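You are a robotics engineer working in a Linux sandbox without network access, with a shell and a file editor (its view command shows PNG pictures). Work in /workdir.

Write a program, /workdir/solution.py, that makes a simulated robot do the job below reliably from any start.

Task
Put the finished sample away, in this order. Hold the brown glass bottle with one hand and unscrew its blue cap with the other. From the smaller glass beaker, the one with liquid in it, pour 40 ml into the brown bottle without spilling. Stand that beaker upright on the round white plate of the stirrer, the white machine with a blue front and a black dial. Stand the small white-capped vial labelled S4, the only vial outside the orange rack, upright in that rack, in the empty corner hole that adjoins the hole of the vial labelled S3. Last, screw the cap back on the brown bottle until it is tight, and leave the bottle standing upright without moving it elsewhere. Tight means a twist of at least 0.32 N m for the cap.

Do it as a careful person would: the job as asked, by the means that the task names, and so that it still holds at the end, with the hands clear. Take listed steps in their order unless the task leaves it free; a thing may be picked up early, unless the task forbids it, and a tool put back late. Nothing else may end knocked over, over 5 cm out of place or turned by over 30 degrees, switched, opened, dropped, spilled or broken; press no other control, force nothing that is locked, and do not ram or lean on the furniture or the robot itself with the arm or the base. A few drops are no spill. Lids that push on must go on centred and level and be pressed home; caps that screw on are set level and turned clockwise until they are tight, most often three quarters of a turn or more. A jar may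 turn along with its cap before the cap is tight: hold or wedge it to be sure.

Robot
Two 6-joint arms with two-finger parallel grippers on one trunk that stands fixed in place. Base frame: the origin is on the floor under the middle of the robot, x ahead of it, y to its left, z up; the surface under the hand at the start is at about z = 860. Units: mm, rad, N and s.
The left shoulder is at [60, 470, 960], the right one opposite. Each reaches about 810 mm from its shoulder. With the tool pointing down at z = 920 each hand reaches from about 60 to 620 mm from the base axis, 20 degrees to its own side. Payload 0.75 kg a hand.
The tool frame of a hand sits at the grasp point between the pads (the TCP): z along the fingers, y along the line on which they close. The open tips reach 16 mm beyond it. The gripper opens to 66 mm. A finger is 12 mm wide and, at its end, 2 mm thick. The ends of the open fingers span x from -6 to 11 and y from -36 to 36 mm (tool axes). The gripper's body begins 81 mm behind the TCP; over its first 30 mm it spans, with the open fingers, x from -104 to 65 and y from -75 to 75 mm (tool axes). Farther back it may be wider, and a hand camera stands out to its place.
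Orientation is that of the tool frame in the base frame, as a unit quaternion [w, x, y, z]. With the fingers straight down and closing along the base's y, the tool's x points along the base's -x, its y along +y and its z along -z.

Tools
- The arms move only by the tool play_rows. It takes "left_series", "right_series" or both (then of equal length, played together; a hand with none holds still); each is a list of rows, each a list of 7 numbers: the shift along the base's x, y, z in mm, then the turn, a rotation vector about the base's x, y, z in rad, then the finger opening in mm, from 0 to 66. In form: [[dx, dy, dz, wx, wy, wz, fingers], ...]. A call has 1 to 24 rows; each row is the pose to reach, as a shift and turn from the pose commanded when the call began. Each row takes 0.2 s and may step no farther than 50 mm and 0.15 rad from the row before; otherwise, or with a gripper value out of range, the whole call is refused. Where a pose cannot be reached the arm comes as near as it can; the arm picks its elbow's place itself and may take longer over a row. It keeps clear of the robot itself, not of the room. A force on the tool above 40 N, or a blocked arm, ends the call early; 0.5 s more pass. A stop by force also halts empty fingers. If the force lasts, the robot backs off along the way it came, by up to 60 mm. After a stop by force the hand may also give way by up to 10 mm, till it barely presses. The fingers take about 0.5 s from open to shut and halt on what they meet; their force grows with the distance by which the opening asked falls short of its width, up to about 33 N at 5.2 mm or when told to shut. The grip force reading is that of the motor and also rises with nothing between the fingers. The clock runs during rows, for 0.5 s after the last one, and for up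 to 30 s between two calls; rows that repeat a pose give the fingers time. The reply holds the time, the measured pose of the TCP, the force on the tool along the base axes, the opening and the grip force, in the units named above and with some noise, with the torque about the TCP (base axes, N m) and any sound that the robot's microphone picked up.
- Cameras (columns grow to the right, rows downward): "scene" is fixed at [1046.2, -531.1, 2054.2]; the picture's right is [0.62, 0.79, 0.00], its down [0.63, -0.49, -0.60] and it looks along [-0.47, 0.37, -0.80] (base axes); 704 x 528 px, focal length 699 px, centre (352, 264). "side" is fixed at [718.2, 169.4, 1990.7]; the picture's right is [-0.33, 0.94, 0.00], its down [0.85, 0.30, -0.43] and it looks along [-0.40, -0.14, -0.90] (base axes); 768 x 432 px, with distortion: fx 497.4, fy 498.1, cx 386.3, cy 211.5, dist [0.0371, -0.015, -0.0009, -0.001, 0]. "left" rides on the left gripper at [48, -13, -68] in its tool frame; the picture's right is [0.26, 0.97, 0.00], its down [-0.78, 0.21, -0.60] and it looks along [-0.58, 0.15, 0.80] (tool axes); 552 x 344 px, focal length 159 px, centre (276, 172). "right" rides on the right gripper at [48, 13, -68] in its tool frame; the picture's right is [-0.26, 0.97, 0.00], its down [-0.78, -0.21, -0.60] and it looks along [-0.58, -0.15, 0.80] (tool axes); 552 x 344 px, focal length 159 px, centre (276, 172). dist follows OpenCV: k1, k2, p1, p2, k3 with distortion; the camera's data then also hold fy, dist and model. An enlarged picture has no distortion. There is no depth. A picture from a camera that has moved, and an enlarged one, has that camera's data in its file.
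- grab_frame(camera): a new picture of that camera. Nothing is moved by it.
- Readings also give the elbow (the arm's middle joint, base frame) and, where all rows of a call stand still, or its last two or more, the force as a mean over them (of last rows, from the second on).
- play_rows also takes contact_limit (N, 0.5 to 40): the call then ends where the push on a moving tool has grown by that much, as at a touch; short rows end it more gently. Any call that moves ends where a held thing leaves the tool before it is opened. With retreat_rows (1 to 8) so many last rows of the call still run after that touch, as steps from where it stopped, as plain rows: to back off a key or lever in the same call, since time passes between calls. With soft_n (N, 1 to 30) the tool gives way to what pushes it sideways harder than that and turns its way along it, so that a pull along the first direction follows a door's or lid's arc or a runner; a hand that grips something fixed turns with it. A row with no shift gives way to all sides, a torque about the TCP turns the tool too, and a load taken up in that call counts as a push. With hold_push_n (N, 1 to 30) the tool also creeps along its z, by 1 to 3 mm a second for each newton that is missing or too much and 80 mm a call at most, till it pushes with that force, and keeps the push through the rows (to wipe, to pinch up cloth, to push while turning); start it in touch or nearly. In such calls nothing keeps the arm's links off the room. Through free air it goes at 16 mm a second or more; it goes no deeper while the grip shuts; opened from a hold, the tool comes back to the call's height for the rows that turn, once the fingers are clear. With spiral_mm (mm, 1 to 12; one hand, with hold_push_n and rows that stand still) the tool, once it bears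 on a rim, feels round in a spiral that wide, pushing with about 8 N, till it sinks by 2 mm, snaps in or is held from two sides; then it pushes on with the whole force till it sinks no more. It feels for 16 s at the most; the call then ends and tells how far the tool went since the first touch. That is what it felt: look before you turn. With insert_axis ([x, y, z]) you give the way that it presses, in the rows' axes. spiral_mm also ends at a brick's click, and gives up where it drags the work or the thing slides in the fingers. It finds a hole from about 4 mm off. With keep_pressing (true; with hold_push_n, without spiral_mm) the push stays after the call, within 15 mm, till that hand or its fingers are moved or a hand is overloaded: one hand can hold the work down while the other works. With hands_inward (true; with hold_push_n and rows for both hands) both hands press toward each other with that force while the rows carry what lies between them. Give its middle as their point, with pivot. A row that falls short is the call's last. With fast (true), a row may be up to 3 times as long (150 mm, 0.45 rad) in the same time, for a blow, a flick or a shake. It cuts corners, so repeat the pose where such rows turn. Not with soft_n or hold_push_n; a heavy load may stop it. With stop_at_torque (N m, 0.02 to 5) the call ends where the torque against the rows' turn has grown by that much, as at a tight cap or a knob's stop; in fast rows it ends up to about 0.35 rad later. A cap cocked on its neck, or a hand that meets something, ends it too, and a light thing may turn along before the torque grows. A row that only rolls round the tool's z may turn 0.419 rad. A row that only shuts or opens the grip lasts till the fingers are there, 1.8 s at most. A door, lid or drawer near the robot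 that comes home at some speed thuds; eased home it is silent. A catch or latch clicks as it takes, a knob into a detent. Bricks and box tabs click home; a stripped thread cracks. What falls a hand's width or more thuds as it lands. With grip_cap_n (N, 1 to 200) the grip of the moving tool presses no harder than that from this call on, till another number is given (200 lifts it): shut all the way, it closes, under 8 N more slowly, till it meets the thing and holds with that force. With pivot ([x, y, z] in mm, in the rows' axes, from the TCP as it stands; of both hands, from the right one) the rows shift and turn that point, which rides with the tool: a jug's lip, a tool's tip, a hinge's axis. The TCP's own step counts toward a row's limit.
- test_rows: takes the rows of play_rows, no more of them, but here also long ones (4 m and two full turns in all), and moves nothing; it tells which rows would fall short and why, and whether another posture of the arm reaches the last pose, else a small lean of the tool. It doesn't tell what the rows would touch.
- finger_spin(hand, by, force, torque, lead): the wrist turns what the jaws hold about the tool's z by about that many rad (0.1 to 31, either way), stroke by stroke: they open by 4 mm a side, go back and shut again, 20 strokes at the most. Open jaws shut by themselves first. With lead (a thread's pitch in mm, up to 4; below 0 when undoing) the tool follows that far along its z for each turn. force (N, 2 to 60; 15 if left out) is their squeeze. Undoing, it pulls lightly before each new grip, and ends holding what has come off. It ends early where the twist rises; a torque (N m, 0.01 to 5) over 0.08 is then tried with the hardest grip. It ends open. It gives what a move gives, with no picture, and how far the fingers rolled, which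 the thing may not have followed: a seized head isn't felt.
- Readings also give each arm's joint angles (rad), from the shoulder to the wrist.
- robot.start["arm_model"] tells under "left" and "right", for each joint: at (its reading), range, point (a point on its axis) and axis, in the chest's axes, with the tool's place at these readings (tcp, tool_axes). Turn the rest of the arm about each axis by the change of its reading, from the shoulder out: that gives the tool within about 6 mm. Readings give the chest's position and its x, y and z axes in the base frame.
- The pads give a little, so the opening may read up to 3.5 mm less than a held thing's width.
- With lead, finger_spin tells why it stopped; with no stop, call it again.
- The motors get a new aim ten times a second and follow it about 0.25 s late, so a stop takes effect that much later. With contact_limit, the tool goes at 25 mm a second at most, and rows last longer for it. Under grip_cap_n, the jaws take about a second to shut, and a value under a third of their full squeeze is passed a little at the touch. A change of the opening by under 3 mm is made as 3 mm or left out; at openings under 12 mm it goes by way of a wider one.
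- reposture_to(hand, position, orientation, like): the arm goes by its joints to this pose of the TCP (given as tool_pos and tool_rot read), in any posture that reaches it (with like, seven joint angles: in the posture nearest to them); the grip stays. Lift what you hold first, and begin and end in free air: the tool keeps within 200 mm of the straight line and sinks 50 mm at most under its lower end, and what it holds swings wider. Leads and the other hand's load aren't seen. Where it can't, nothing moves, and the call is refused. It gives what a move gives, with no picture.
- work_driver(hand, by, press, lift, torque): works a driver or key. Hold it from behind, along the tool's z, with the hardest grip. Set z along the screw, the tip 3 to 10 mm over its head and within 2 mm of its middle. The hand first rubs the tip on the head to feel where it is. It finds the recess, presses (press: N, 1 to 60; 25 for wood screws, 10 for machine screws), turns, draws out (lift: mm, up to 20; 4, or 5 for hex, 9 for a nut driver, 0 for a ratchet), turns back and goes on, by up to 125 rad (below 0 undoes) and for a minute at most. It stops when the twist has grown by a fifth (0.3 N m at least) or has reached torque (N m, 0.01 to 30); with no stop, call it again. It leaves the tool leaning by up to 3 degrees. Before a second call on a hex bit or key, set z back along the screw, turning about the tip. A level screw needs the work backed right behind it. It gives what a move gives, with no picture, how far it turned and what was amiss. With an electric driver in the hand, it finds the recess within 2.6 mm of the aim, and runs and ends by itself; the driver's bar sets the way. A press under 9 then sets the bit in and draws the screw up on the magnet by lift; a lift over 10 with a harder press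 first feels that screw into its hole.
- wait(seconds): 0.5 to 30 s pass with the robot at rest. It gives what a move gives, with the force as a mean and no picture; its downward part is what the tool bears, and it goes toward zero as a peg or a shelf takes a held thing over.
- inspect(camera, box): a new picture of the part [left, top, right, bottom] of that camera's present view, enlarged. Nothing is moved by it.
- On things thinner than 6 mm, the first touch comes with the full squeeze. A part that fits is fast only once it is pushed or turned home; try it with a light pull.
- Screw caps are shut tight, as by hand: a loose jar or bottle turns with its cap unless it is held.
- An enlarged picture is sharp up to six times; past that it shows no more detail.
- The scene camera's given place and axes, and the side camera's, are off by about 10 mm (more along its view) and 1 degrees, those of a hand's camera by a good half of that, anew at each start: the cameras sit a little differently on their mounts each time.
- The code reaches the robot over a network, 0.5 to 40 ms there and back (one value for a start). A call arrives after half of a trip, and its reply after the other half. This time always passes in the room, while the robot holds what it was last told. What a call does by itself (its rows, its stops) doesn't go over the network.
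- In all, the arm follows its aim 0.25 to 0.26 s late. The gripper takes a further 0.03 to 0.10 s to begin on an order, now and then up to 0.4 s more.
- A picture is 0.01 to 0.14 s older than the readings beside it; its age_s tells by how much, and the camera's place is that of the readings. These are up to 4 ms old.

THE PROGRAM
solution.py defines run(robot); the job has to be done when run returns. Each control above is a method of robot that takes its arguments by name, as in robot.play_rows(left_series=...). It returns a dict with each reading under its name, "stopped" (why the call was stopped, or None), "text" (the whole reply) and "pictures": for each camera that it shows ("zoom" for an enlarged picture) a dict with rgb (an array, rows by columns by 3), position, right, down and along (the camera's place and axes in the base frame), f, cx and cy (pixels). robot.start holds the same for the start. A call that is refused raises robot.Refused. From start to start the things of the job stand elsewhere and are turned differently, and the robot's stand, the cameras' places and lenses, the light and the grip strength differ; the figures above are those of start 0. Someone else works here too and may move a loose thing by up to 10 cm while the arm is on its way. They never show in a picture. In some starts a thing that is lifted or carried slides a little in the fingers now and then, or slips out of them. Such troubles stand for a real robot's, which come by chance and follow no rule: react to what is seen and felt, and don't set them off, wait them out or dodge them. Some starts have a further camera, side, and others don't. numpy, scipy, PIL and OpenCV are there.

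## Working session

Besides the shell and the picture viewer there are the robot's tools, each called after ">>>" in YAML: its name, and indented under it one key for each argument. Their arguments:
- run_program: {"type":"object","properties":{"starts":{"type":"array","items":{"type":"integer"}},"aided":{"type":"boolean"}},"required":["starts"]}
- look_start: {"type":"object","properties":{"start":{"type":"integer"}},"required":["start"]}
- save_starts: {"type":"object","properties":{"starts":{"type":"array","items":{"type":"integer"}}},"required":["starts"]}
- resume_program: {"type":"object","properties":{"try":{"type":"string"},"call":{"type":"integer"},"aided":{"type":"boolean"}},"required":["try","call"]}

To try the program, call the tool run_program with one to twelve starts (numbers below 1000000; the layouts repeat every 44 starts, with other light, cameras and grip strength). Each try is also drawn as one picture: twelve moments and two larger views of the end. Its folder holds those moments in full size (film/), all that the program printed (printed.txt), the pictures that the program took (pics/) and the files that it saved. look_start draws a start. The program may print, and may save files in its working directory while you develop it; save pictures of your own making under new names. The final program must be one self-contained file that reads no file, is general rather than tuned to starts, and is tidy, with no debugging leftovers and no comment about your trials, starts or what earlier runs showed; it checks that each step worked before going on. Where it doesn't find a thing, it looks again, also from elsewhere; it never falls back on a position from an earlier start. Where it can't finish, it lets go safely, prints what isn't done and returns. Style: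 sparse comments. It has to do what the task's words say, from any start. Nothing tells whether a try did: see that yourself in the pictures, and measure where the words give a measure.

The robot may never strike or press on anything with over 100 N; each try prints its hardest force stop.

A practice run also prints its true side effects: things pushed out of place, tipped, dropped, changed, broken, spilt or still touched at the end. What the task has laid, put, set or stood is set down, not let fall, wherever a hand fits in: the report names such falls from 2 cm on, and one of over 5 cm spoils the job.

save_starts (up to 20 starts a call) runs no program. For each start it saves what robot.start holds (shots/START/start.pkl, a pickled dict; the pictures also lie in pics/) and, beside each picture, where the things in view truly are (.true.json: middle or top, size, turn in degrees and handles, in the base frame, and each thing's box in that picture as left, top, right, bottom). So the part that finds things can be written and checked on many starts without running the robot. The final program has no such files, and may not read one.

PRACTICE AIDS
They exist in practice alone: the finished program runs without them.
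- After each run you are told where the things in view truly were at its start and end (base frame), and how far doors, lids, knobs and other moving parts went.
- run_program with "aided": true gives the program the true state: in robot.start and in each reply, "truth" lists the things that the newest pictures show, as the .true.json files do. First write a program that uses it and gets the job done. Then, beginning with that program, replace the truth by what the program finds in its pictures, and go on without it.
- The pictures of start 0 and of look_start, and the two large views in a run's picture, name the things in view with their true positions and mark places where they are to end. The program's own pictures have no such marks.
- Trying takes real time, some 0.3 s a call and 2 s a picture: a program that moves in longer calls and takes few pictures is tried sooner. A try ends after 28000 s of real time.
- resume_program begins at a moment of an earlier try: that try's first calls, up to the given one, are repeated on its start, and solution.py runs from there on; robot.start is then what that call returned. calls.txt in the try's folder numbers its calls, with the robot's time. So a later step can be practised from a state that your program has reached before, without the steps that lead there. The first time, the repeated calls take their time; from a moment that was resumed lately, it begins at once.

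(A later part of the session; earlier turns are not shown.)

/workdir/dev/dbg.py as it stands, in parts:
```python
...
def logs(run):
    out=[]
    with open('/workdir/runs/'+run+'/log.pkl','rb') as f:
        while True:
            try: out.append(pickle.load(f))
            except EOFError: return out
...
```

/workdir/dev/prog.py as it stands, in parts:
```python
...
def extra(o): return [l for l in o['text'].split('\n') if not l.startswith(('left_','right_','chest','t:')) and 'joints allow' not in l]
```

>>> run_program:
  starts: [1,7,9,20,22,26]
  aided: true

```text
start 1: the program ran to its end; ended at 350 s after 208 calls; force stops 0; side effects: none; picture: runs/025_start1/film.png
truly, at the start (base frame, mm): lab bottle middle [392.0, -81.0, 928.0], turned 175.0 degrees; small beaker middle [436.0, -212.0, 896.0], turned -4.0 degrees; stirrer plate top [700.0, -120.0, 930.0], turned -90.0 degrees; sample vial middle [400.0, 100.0, 888.0], turned -90.0 degrees; vial rack back third hole top [583.0, 134.0, 864.0], turned -87.0 degrees; cap middle [392.0, -81.0, 989.0], turned 175.0 degrees; fluorescence detector zero key middle [601.0, 640.0, 992.0], slid to -0.0 (shut 0.0, open 1.0); medium beaker middle [535.0, -110.0, 907.0], turned -70.0 degrees; glass syringe middle [537.0, 374.0, 865.0], turned 86.0 degrees; fluorescence detector read key middle [601.0, 640.0, 961.0], slid to -0.0 (shut 0.0, open 1.0); sponge middle [525.0, -250.0, 873.0]; cell lid middle [694.0, 511.0, 1059.0], turned to -0.0 degrees (shut 0.0, open 120.0); fluorescence detector ok key middle [600.0, 668.0, 953.0], slid to -0.0 (shut 0.0, open 1.0); syringe plunger middle [531.0, 296.0, 865.0], slid to -0.0 (shut 0.0, open 60.0); sealed reference cell middle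 [608.0, 389.0, 891.0], turned -94.0 degrees; vial cap middle [400.0, 100.0, 914.0], turned -90.0 degrees
truly, at the end (base frame, mm): lab bottle middle [392.0, -81.0, 928.0], turned 175.0 degrees; small beaker middle [441.0, -209.0, 896.0], turned -4.0 degrees; stirrer plate top [700.0, -120.0, 930.0], turned -90.0 degrees; sample vial middle [404.0, 97.0, 888.0], turned -91.0 degrees; vial rack back third hole top [583.0, 134.0, 864.0], turned -87.0 degrees; vial cap middle [404.0, 97.0, 914.0], turned -91.0 degrees; vial cap middle [541.0, 132.0, 918.0], turned -84.0 degrees; sample vial middle [541.0, 132.0, 892.0], turned -84.0 degrees; vial cap middle [539.0, 174.0, 918.0], turned -92.0 degrees; sample vial middle [539.0, 174.0, 892.0], turned -92.0 degrees; cap middle [392.0, -81.0, 989.0], turned 175.0 degrees; vial cap middle [537.0, 216.0, 918.0], turned -100.0 degrees; sample vial middle [537.0, 216.0, 892.0], turned -100.0 degrees; vial rack middle [560.0, 175.0, 873.0], turned -87.0 degrees; vial cap middle [581.0, 176.0, 918.0], turned -76.0 degrees; stir bar middle [538.0, -11.0, 864.0], turned -70.0 degrees
truly, parts that move: fluorescence detector zero key slides from 0 (shut) to 1 (open) mm: -0 at the start, -0 to -0 on the way, -0 at the end; fluorescence detector read key slides from 0 (shut) to 1 (open) mm: -0 at the start, -0 to -0 on the way, -0 at the end; cell lid turns from 0 (shut) to 120 (open) degrees: -0 at the start, -0 to -0 on the way, -0 at the end; fluorescence detector ok key slides from 0 (shut) to 1 (open) mm: -0 at the start, -0 to -0 on the way, -0 at the end; syringe plunger slides from 0 (shut) to 60 (open) mm: -0 at the start, -0 to -0 on the way, -0 at the end; stirrer dial turns from 0 (shut) to 180 (open) degrees: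 0 at the start, 0 to 0 on the way, 0 at the end; mixer cup slides from 0 (shut) to 4 (open) mm: -0 at the start, -0 to -0 on the way, -0 at the end; spare eject button slides from 0 (shut) to 2 (open) mm: -0 at the start, -0 to -0 on the way, -0 at the end

start 7: the program ran to its end; ended at 350 s after 216 calls; force stops 0; side effects: none; picture: runs/025_start7/film.png
truly, at the start (base frame, mm): lab bottle middle [352.0, -205.0, 928.0], turned 8.0 degrees; small beaker middle [368.0, -353.0, 896.0], turned -58.0 degrees; stirrer plate top [650.0, -270.0, 930.0], turned -90.0 degrees; sample vial middle [350.0, -50.0, 888.0], turned -90.0 degrees; vial rack back third hole top [533.0, -16.0, 864.0], turned -87.0 degrees; cap middle [352.0, -205.0, 989.0], turned 8.0 degrees; fluorescence detector ex key middle [550.0, 510.0, 999.0], slid to -0.0 (shut 0.0, open 1.0); fluorescence detector digit three key middle [550.0, 527.0, 999.0], slid to -0.0 (shut 0.0, open 1.0); fluorescence detector zero key middle [551.0, 491.0, 992.0], slid to -0.0 (shut 0.0, open 1.0); fluorescence detector digit one key middle [548.0, 561.0, 999.0], slid to -0.0 (shut 0.0, open 1.0); fluorescence detector read key middle [551.0, 491.0, 961.0], slid to -0.0 (shut 0.0, open 1.0); fluorescence detector ok key middle [550.0, 519.0, 953.0], slid to -0.0 (shut 0.0, open 1.0); cell lid middle [644.0, 361.0, 1059.0], turned to -0.0 degrees (shut 0.0, open 120.0); medium beaker middle [485.0, -260.0, 907.0], turned -70.0 degrees; sponge middle [475.0, -400.0, 873.0]; vial cap middle [350.0, -50.0, 914.0], turned -90.0 degrees
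truly, at the end (base frame, mm): lab bottle middle [352.0, -205.0, 928.0], turned 7.0 degrees; small beaker middle [375.0, -350.0, 896.0], turned -57.0 degrees; stirrer plate top [650.0, -270.0, 930.0], turned -90.0 degrees; sample vial middle [351.0, -54.0, 888.0], turned -92.0 degrees; vial rack back third hole top [533.0, -16.0, 864.0], turned -87.0 degrees; vial cap middle [351.0, -54.0, 914.0], turned -92.0 degrees; vial cap middle [491.0, -18.0, 918.0], turned -84.0 degrees; cap middle [352.0, -205.0, 989.0], turned 7.0 degrees; vial cap middle [489.0, 24.0, 918.0], turned -92.0 degrees; sample vial middle [491.0, -18.0, 892.0], turned -84.0 degrees; sample vial middle [489.0, 24.0, 892.0], turned -92.0 degrees; vial cap middle [487.0, 66.0, 918.0], turned -100.0 degrees; sample vial middle [487.0, 66.0, 892.0], turned -100.0 degrees; vial rack middle [510.0, 25.0, 873.0], turned -87.0 degrees; vial cap middle [531.0, 26.0, 918.0], turned -76.0 degrees; stir bar middle [488.0, -161.0, 864.0], turned -70.0 degrees
truly, parts that move: fluorescence detector ex key slides from 0 (shut) to 1 (open) mm: -0 at the start, -0 to -0 on the way, -0 at the end; fluorescence detector digit three key slides from 0 (shut) to 1 (open) mm: -0 at the start, -0 to -0 on the way, -0 at the end; fluorescence detector zero key slides from 0 (shut) to 1 (open) mm: -0 at the start, -0 to -0 on the way, -0 at the end; fluorescence detector digit one key slides from 0 (shut) to 1 (open) mm: -0 at the start, -0 to -0 on the way, -0 at the end; fluorescence detector read key slides from 0 (shut) to 1 (open) mm: -0 at the start, -0 to -0 on the way, -0 at the end; fluorescence detector ok key slides from 0 (shut) to 1 (open) mm: -0 at the start, -0 to -0 on the way, -0 at the end; cell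 lid turns from 0 (shut) to 120 (open) degrees: -0 at the start, -0 to -0 on the way, -0 at the end; mixer cup slides from 0 (shut) to 4 (open) mm: -0 at the start, -0 to -0 on the way, -0 at the end

start 9: the program ran to its end; ended at 358 s after 215 calls; force stops 0; side effects: none; picture: runs/025_start9/film.png
truly, at the start (base frame, mm): lab bottle middle [362.0, -53.0, 928.0], turned -29.0 degrees; small beaker middle [412.0, -175.0, 896.0], turned 137.0 degrees; stirrer plate top [700.0, -120.0, 930.0], turned -90.0 degrees; sample vial middle [400.0, 100.0, 888.0], turned -90.0 degrees; vial rack back third hole top [583.0, 134.0, 864.0], turned -87.0 degrees; cap middle [362.0, -53.0, 989.0], turned -29.0 degrees; fluorescence detector zero key middle [601.0, 641.0, 992.0], slid to -0.0 (shut 0.0, open 1.0); medium beaker middle [535.0, -110.0, 907.0], turned -70.0 degrees; glass syringe middle [537.0, 374.0, 865.0], turned 86.0 degrees; fluorescence detector read key middle [601.0, 641.0, 961.0], slid to -0.0 (shut 0.0, open 1.0); sponge middle [525.0, -250.0, 873.0]; cell lid middle [694.0, 511.0, 1059.0], turned to -0.0 degrees (shut 0.0, open 120.0); syringe plunger middle [531.0, 296.0, 865.0], slid to -0.0 (shut 0.0, open 60.0); fluorescence detector ok key middle [600.0, 669.0, 953.0], slid to -0.0 (shut 0.0, open 1.0); sealed reference cell middle [608.0, 389.0, 891.0], turned -94.0 degrees; sealed reference cell middle [606.0, 363.0, 891.0], turned -94.0 degrees
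truly, at the end (base frame, mm): lab bottle middle [351.0, -32.0, 928.0], turned -51.0 degrees; small beaker middle [412.0, -170.0, 896.0], turned 138.0 degrees; stirrer plate top [700.0, -120.0, 930.0], turned -90.0 degrees; sample vial middle [408.0, 98.0, 888.0], turned -91.0 degrees; vial rack back third hole top [583.0, 134.0, 864.0], turned -87.0 degrees; vial cap middle [408.0, 98.0, 914.0], turned -91.0 degrees; cap middle [351.0, -32.0, 989.0], turned -51.0 degrees; vial cap middle [541.0, 132.0, 918.0], turned -84.0 degrees; vial cap middle [539.0, 174.0, 918.0], turned -92.0 degrees; sample vial middle [541.0, 132.0, 892.0], turned -84.0 degrees; sample vial middle [539.0, 174.0, 892.0], turned -92.0 degrees; vial cap middle [537.0, 216.0, 918.0], turned -100.0 degrees; sample vial middle [537.0, 216.0, 892.0], turned -100.0 degrees; vial rack middle [560.0, 175.0, 873.0], turned -87.0 degrees; vial cap middle [581.0, 176.0, 918.0], turned -76.0 degrees; stir bar middle [538.0, -11.0, 864.0], turned -70.0 degrees
truly, parts that move: fluorescence detector zero key slides from 0 (shut) to 1 (open) mm: -0 at the start, -0 to -0 on the way, -0 at the end; fluorescence detector read key slides from 0 (shut) to 1 (open) mm: -0 at the start, -0 to -0 on the way, -0 at the end; cell lid turns from 0 (shut) to 120 (open) degrees: -0 at the start, -0 to -0 on the way, -0 at the end; syringe plunger slides from 0 (shut) to 60 (open) mm: -0 at the start, -0 to -0 on the way, -0 at the end; fluorescence detector ok key slides from 0 (shut) to 1 (open) mm: -0 at the start, -0 to -0 on the way, -0 at the end; stirrer dial turns from 0 (shut) to 180 (open) degrees: 0 at the start, 0 to 0 on the way, 0 at the end; mixer cup slides from 0 (shut) to 4 (open) mm: -0 at the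 start, -0 to -0 on the way, -0 at the end; spare eject button slides from 0 (shut) to 2 (open) mm: -0 at the start, -0 to -0 on the way, -0 at the end

start 20: the program ran to its end; ended at 416 s after 222 calls; force stops 0; side effects: none; picture: runs/025_start20/film.png
truly, at the start (base frame, mm): lab bottle middle [397.0, -78.0, 928.0], turned -120.0 degrees; small beaker middle [399.0, -312.0, 896.0], turned -44.0 degrees; stirrer plate top [700.0, -220.0, 930.0], turned -90.0 degrees; sample vial middle [400.0, 0.0, 888.0], turned -90.0 degrees; vial rack back third hole top [583.0, 34.0, 864.0], turned -87.0 degrees; cap middle [397.0, -78.0, 989.0], turned -120.0 degrees; fluorescence detector zero key middle [601.0, 541.0, 992.0], slid to -0.0 (shut 0.0, open 1.0); fluorescence detector ex key middle [600.0, 560.0, 999.0], slid to -0.0 (shut 0.0, open 1.0); vial cap middle [400.0, 0.0, 914.0], turned -90.0 degrees; fluorescence detector digit three key middle [600.0, 577.0, 999.0], slid to -0.0 (shut 0.0, open 1.0); fluorescence detector em key middle [600.0, 560.0, 984.0], slid to -0.0 (shut 0.0, open 1.0); fluorescence detector digit two key middle [599.0, 594.0, 999.0], slid to -0.0 (shut 0.0, open 1.0); fluorescence detector digit six key middle [600.0, 577.0, 984.0], slid to -0.0 (shut 0.0, open 1.0); fluorescence detector digit one key middle [598.0, 611.0, 999.0], slid to -0.0 (shut 0.0, open 1.0); fluorescence detector read key middle [601.0, 541.0, 961.0], slid to -0.0 (shut 0.0, open 1.0); fluorescence detector ok key middle [600.0, 569.0, 953.0], slid to -0.0 (shut 0.0, open 1.0)
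truly, at the end (base frame, mm): lab bottle middle [395.0, -76.0, 928.0], turned -125.0 degrees; small beaker middle [405.0, -306.0, 896.0], turned -45.0 degrees; stirrer plate top [700.0, -220.0, 930.0], turned -90.0 degrees; sample vial middle [405.0, -3.0, 888.0], turned -90.0 degrees; vial rack back third hole top [583.0, 34.0, 864.0], turned -87.0 degrees; vial cap middle [405.0, -3.0, 914.0], turned -90.0 degrees; cap middle [395.0, -76.0, 989.0], turned -125.0 degrees; vial cap middle [541.0, 32.0, 918.0], turned -84.0 degrees; vial cap middle [539.0, 74.0, 918.0], turned -92.0 degrees; sample vial middle [541.0, 32.0, 892.0], turned -84.0 degrees; sample vial middle [539.0, 74.0, 892.0], turned -92.0 degrees; vial cap middle [537.0, 116.0, 918.0], turned -100.0 degrees; sample vial middle [537.0, 116.0, 892.0], turned -100.0 degrees; vial rack middle [560.0, 75.0, 873.0], turned -87.0 degrees; vial cap middle [581.0, 76.0, 918.0], turned -76.0 degrees; stir bar middle [538.0, -111.0, 864.0], turned -70.0 degrees
truly, parts that move: fluorescence detector zero key slides from 0 (shut) to 1 (open) mm: -0 at the start, -0 to -0 on the way, -0 at the end; fluorescence detector ex key slides from 0 (shut) to 1 (open) mm: -0 at the start, -0 to -0 on the way, -0 at the end; fluorescence detector digit three key slides from 0 (shut) to 1 (open) mm: -0 at the start, -0 to -0 on the way, -0 at the end; fluorescence detector em key slides from 0 (shut) to 1 (open) mm: -0 at the start, -0 to -0 on the way, -0 at the end; fluorescence detector digit two key slides from 0 (shut) to 1 (open) mm: -0 at the start, -0 to -0 on the way, -0 at the end; fluorescence detector digit six key slides from 0 (shut) to 1 (open) mm: -0 at the start, -0 to -0 on the way, -0 at the end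; fluorescence detector digit one key slides from 0 (shut) to 1 (open) mm: -0 at the start, -0 to -0 on the way, -0 at the end; fluorescence detector read key slides from 0 (shut) to 1 (open) mm: -0 at the start, -0 to -0 on the way, -0 at the end

start 22: the program ran to its end; ended at 367 s after 222 calls; force stops 3, the hardest at 40 N; side effects: none; picture: runs/025_start22/film.png
truly, at the start (base frame, mm): lab bottle middle [350.0, -111.0, 928.0], turned 132.0 degrees; small beaker middle [328.0, -305.0, 896.0], turned -34.0 degrees; stirrer plate top [650.0, -220.0, 930.0], turned -90.0 degrees; sample vial middle [350.0, 0.0, 888.0], turned -90.0 degrees; vial rack back third hole top [533.0, 34.0, 864.0], turned -87.0 degrees; cap middle [350.0, -111.0, 989.0], turned 132.0 degrees; fluorescence detector zero key middle [551.0, 540.0, 992.0], slid to -0.0 (shut 0.0, open 1.0); fluorescence detector ex key middle [550.0, 560.0, 999.0], slid to -0.0 (shut 0.0, open 1.0); fluorescence detector digit three key middle [550.0, 577.0, 999.0], slid to -0.0 (shut 0.0, open 1.0); fluorescence detector digit two key middle [549.0, 594.0, 999.0], slid to -0.0 (shut 0.0, open 1.0); fluorescence detector digit one key middle [549.0, 610.0, 999.0], slid to -0.0 (shut 0.0, open 1.0); fluorescence detector read key middle [551.0, 540.0, 961.0], slid to -0.0 (shut 0.0, open 1.0); fluorescence detector ok key middle [550.0, 568.0, 953.0], slid to -0.0 (shut 0.0, open 1.0); vial cap middle [350.0, 0.0, 914.0], turned -90.0 degrees; medium beaker middle [485.0, -210.0, 907.0], turned -70.0 degrees; cell lid middle [644.0, 411.0, 1059.0], turned to -0.0 degrees (shut 0.0, open 120.0)
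truly, at the end (base frame, mm): lab bottle middle [350.0, -111.0, 928.0], turned 131.0 degrees; small beaker middle [313.0, -318.0, 896.0], turned -40.0 degrees; stirrer plate top [650.0, -220.0, 930.0], turned -90.0 degrees; sample vial middle [352.0, -5.0, 888.0], turned -90.0 degrees; vial rack back third hole top [533.0, 34.0, 864.0], turned -87.0 degrees; vial cap middle [352.0, -5.0, 914.0], turned -90.0 degrees; cap middle [350.0, -111.0, 989.0], turned 131.0 degrees; vial cap middle [491.0, 32.0, 918.0], turned -84.0 degrees; vial cap middle [489.0, 74.0, 918.0], turned -92.0 degrees; sample vial middle [491.0, 32.0, 892.0], turned -84.0 degrees; sample vial middle [489.0, 74.0, 892.0], turned -92.0 degrees; vial cap middle [487.0, 116.0, 918.0], turned -100.0 degrees; sample vial middle [487.0, 116.0, 892.0], turned -100.0 degrees; vial rack middle [510.0, 75.0, 873.0], turned -87.0 degrees; vial cap middle [531.0, 76.0, 918.0], turned -76.0 degrees; stir bar middle [488.0, -111.0, 864.0], turned -70.0 degrees
truly, parts that move: fluorescence detector zero key slides from 0 (shut) to 1 (open) mm: -0 at the start, -0 to -0 on the way, -0 at the end; fluorescence detector ex key slides from 0 (shut) to 1 (open) mm: -0 at the start, -0 to -0 on the way, -0 at the end; fluorescence detector digit three key slides from 0 (shut) to 1 (open) mm: -0 at the start, -0 to -0 on the way, -0 at the end; fluorescence detector digit two key slides from 0 (shut) to 1 (open) mm: -0 at the start, -0 to -0 on the way, -0 at the end; fluorescence detector digit one key slides from 0 (shut) to 1 (open) mm: -0 at the start, -0 to -0 on the way, -0 at the end; fluorescence detector read key slides from 0 (shut) to 1 (open) mm: -0 at the start, -0 to -0 on the way, -0 at the end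; fluorescence detector ok key slides from 0 (shut) to 1 (open) mm: -0 at the start, -0 to -0 on the way, -0 at the end; cell lid turns from 0 (shut) to 120 (open) degrees: -0 at the start, -0 to -0 on the way, -0 at the end
0 the right hand is held up
While withdrawing: the right hand is held up.
1 there is no room to pour

start 26: the program ran to its end; ended at 359 s after 208 calls; force stops 0; side effects: none; picture: runs/025_start26/film.png
truly, at the start (base frame, mm): lab bottle middle [399.0, -188.0, 928.0], turned 14.0 degrees; small beaker middle [426.0, -277.0, 896.0], turned -3.0 degrees; stirrer plate top [700.0, -220.0, 930.0], turned -90.0 degrees; sample vial middle [400.0, 0.0, 888.0], turned -90.0 degrees; vial rack back third hole top [583.0, 34.0, 864.0], turned -87.0 degrees; cap middle [399.0, -188.0, 989.0], turned 14.0 degrees; fluorescence detector zero key middle [601.0, 540.0, 992.0], slid to -0.0 (shut 0.0, open 1.0); fluorescence detector read key middle [601.0, 540.0, 961.0], slid to -0.0 (shut 0.0, open 1.0); fluorescence detector ok key middle [600.0, 568.0, 953.0], slid to -0.0 (shut 0.0, open 1.0); medium beaker middle [535.0, -210.0, 907.0], turned -70.0 degrees; sponge middle [525.0, -350.0, 873.0]; cell lid middle [694.0, 411.0, 1059.0], turned to -0.0 degrees (shut 0.0, open 120.0); measuring cylinder middle [540.0, -540.0, 985.0], turned -90.0 degrees; stirrer dial middle [586.0, -259.0, 894.0], turned to 0.0 degrees (shut 0.0, open 180.0); vial cap middle [400.0, 0.0, 914.0], turned -90.0 degrees; glass syringe middle [537.0, 274.0, 865.0], turned 86.0 degrees
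truly, at the end (base frame, mm): lab bottle middle [384.0, -164.0, 928.0], turned -9.0 degrees; small beaker middle [434.0, -272.0, 896.0], turned -2.0 degrees; stirrer plate top [700.0, -220.0, 930.0], turned -90.0 degrees; sample vial middle [405.0, -4.0, 888.0], turned -91.0 degrees; vial rack back third hole top [583.0, 34.0, 864.0], turned -87.0 degrees; vial cap middle [405.0, -4.0, 914.0], turned -91.0 degrees; vial cap middle [541.0, 32.0, 918.0], turned -84.0 degrees; vial cap middle [539.0, 74.0, 918.0], turned -92.0 degrees; sample vial middle [541.0, 32.0, 892.0], turned -84.0 degrees; cap middle [384.0, -164.0, 989.0], turned -9.0 degrees; sample vial middle [539.0, 74.0, 892.0], turned -92.0 degrees; vial cap middle [537.0, 116.0, 918.0], turned -100.0 degrees; sample vial middle [537.0, 116.0, 892.0], turned -100.0 degrees; vial rack middle [560.0, 75.0, 873.0], turned -87.0 degrees; vial cap middle [581.0, 76.0, 918.0], turned -76.0 degrees; stir bar middle [538.0, -111.0, 864.0], turned -70.0 degrees
truly, parts that move: fluorescence detector zero key slides from 0 (shut) to 1 (open) mm: -0 at the start, -0 to -0 on the way, -0 at the end; fluorescence detector read key slides from 0 (shut) to 1 (open) mm: -0 at the start, -0 to -0 on the way, -0 at the end; fluorescence detector ok key slides from 0 (shut) to 1 (open) mm: -0 at the start, -0 to -0 on the way, -0 at the end; cell lid turns from 0 (shut) to 120 (open) degrees: -0 at the start, -0 to -0 on the way, -0 at the end; stirrer dial turns from 0 (shut) to 180 (open) degrees: 0 at the start, 0 to 0 on the way, 0 at the end; mixer cup slides from 0 (shut) to 4 (open) mm: -0 at the start, -0 to -0 on the way, -0 at the end; spare eject button slides from 0 (shut) to 2 (open) mm: -0 at the start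, -0 to -0 on the way, -0 at the end; syringe plunger slides from 0 (shut) to 60 (open) mm: -0 at the start, -0 to -0 on the way, -0 at the end
```

```bash
cd /workdir; grep "stop" runs/025_start22/log.txt | cut -c1-260; for s in 9 26; do python3 - <<E
import sys; sys.path.insert(0,'dev')
from dbg import *
last=None
for e in logs('025_start$s'):
    for t in e['out'].get('truth',[]):
        if t['name']=='lab bottle':
            c=(tuple(t['centre']),t['yaw'])
            if c!=last: print($s,e['n'],e['call'],c,np.array(e['out'].get('right_tool_pos',[0])))
            last=c
E
done; ls runs/025_start22/*.vw | xargs -n1 basename | tr '\n' ' '
```

```text
[80 t172] right follow<line<reach<put stop: stopped in row 6 (right hand): the force on the tool passed its limit at 40 N (the readings are from after the stop); the commanded pose is now the measured one [ 0.5  0.9 -7.2] T+0.03 w50.9 [ 342.7 -297.1   78.7] ['
[81 t174] right follow<line<reach<put stop: stopped in row 6 (right hand): the force on the tool passed its limit at 40 N (the readings are from after the stop); the commanded pose is now the measured one [-1.3  1.6 -4.5] T-0.09 w50.7 [ 343.7 -297.7   78.6] ['
[85 t180] right follow<line<reach<put stop: stopped in row 4 (right hand): the force on the tool passed its limit at 40 N (the readings are from after the stop); the commanded pose is now the measured one [-3.2 -3.1 -2.9] T+0.08 w49.4 [ 345.  -298.8   75.8] ['
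9 0 start ((362.0, -53.0, 928.0), -29.0) [ 301.8 -186.3 1203.5]
9 74 play_rows ((357.0, -28.0, 930.0), -49.0) [ 318.1  -42.5 1028.6]
9 76 play_rows ((352.0, -32.0, 928.0), -49.0) [ 314.5  -43.5 1035. ]
9 103 play_rows ((358.0, -29.0, 930.0), -50.0) [ 324.   -44.2 1039. ]
9 105 play_rows ((352.0, -32.0, 928.0), -50.0) [ 321.6  -44.5 1042.7]
9 132 play_rows ((357.0, -30.0, 930.0), -51.0) [ 324.3  -44.8 1046.1]
9 134 play_rows ((351.0, -32.0, 928.0), -51.0) [ 326.3  -46.4 1049.1]
26 0 start ((399.0, -188.0, 928.0), 14.0) [ 294.1 -298.2 1204.4]
26 69 play_rows ((401.0, -184.0, 930.0), 13.0) [ 370.4 -210.7 1024.2]
26 71 play_rows ((398.0, -188.0, 928.0), 13.0) [ 366.9 -216.2 1026.2]
26 95 play_rows ((384.0, -164.0, 928.0), -9.0) [ 373.8 -208.9 1033.6]
h001_B0_ref.vw h002_B0_lift.vw h003_B0_t.vw h004_B0_t.vw h005_B2_ref.vw h006_B2_lift.vw h007_B2_t.vw h008_B2_t.vw h009_V0_ref.vw h010_V0_lift.vw h011_V0_t.vw h012_V1_ref.vw h013_V1_lift.vw h014_V1_t.vw h015_V2_ref.vw h016_V2_lift.vw h017_V2_t.vw 
```

```bash
cd /workdir; python3 - <<E
import sys; sys.path.insert(0,'dev')
from dbg import *
np.set_printoptions(precision=2)
for e in logs('025_start22'):
    o=e['out']
    if 64<=e['n']<=92 and e['call']=='play_rows':
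        rows=e['kw']['right_series']
        print(e['n'],len(rows),np.array(rows[-1]),np.array(o['right_tool_pos']),o['right_joint angles'],o['right_ft_force'],[ (t['centre'],t['tilt']) for t in o.get('truth',[]) if t['name']=='small beaker'],[l[:150] for l in extra(o) if 'truth' not in l][:2])
print(logs('025_start22')[0]['out']['arm_model']['right']['range'])
E
ls runs/025_start22/film
```

```text
64 6 [ 15.6    5.15 -21.77  -0.    -0.01  -0.01  66.  ] [ 297.9 -341.9  902. ] [0.496, -0.463, 0.0, 2.901, 0.009, -0.199, 0.009] [-3.9, -2.8, 10.2] [([328.0, -305.0, 896.0], 0)] []
65 9 [43.96 23.65 -7.53 -0.   -0.02 -0.   66.  ] [ 338.4 -318.9  891.5] [0.517, -0.211, 0.0, 2.773, 0.094, -0.328, -0.072] [-11.2, -4.3, 6.0] [([328.0, -305.0, 896.0], 0)] []
66 2 [-1.45 -1.63  0.71  0.    0.01 -0.   66.  ] [ 339.1 -319.4  891.3] [0.513, -0.209, 0.0, 2.773, 0.087, -0.33, -0.059] [-0.3, 3.1, 0.0] [([328.0, -305.0, 896.0], 0)] []
67 2 [-1.13 -0.73 -0.93 -0.    0.01  0.   66.  ] [ 338.2 -320.5  889.5] [0.503, -0.209, 0.0, 2.773, 0.047, -0.318, -0.026] [0.8, 2.7, -7.2] [([328.0, -305.0, 896.0], 0)] []
68 3 [0. 0. 0. 0. 0. 0. 0.] [ 338.2 -321.6  889.4] [0.508, -0.209, 0.0, 2.773, 0.093, -0.314, -0.063] [3.1, 0.1, 0.2] [([329.0, -308.0, 896.0], 0)] []
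70 7 [-1.68  7.54 49.07  0.03 -0.01  0.02  0.  ] [ 334.2 -313.9  931.7] [0.524, -0.396, 0.0, 2.712, 0.141, -0.072, -0.106] [-0.4, 1.0, -12.8] [([326.0, -308.0, 897.0], 0)] []
72 14 [-13.84 179.3   78.9   -0.12   0.21  -0.27   0.  ] [ 323.5 -136.4 1015.9] [1.147, -0.016, 0.0, 1.89, -0.681, 0.96, 1.234] [-5.8, -14.1, -6.1] [([303.0, -122.0, 982.0], 12)] []
74 9 [-11.58   2.11  10.47  -0.07   0.35   0.03   0.  ] [ 310.5 -132.3 1026.7] [1.044, 0.065, 0.0, 1.637, -0.25, 1.232, 0.846] [-10.0, -13.8, -7.3] [([284.0, -127.0, 996.0], 32)] []
76 6 [-3.48 -3.54 74.52  0.03 -0.01  0.01  0.  ] [ 311.6 -131.7 1084.8] [1.038, 0.061, 0.0, 1.447, -0.232, 1.419, 0.777] [-0.1, 1.5, -10.3] [([286.0, -127.0, 1055.0], 32)] []
77 12 [  25.34 -182.69 -106.04    0.22   -0.53    0.2     0.  ] [ 334.  -315.6  993.7] [0.518, -0.578, 0.0, 2.58, -0.04, 0.243, 0.07] [11.8, 7.7, 0.8] [([326.0, -307.0, 960.0], 3)] []
78 7 [  1.36  -1.36 -71.55  -0.02   0.02  -0.01   0.  ] [ 336.1 -318.8  931.1] [0.503, -0.398, 0.0, 2.717, 0.04, -0.077, -0.005] [-0.3, 0.0, 9.4] [([323.0, -305.0, 897.0], 3)] []
79 3 [ 2.46  4.07  2.41 -0.01 -0.    0.01  0.  ] [ 336.2 -316.6  930.9] [0.511, -0.393, 0.0, 2.712, 0.108, -0.072, -0.075] [-10.4, -6.6, 0.9] [([326.0, -306.0, 896.0], 2)] []
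80 6 [ -3.49  -4.78 -33.93  -0.02   0.01  -0.01   0.  ] [ 346.  -312.   929.6] [0.525, -0.33, 0.0, 2.733, 0.145, -0.243, -0.105] [0.5, 0.9, -7.2] [([331.0, -304.0, 898.0], 6)] ['stops so far: 1, the hardest at 40 N', 'stopped in row 6 (right hand): the force on the tool passed its limit at 40 N (the readings are from after the stop); the commanded pose is now the me']
81 6 [-10.55  -8.49 -31.78  -0.05   0.09  -0.     0.  ] [ 347.3 -312.9  929.5] [0.52, -0.323, 0.0, 2.737, 0.129, -0.26, -0.086] [-1.3, 1.6, -4.5] [([332.0, -304.0, 898.0], 6)] ['stops so far: 2, the hardest at 40 N', 'stopped in row 6 (right hand): the force on the tool passed its limit at 40 N (the readings are from after the stop); the commanded pose is now the me']
00_0s.png
01_22s.png
02_42s.png
03_70s.png
04_93s.png
05_145s.png
06_162s.png
07_194s.png
08_230s.png
09_271s.png
10_323s.png
11_367s.pngTraceback (most recent call last):
  File "<stdin>", line 7, in <module>
KeyError: 'right_series'
```

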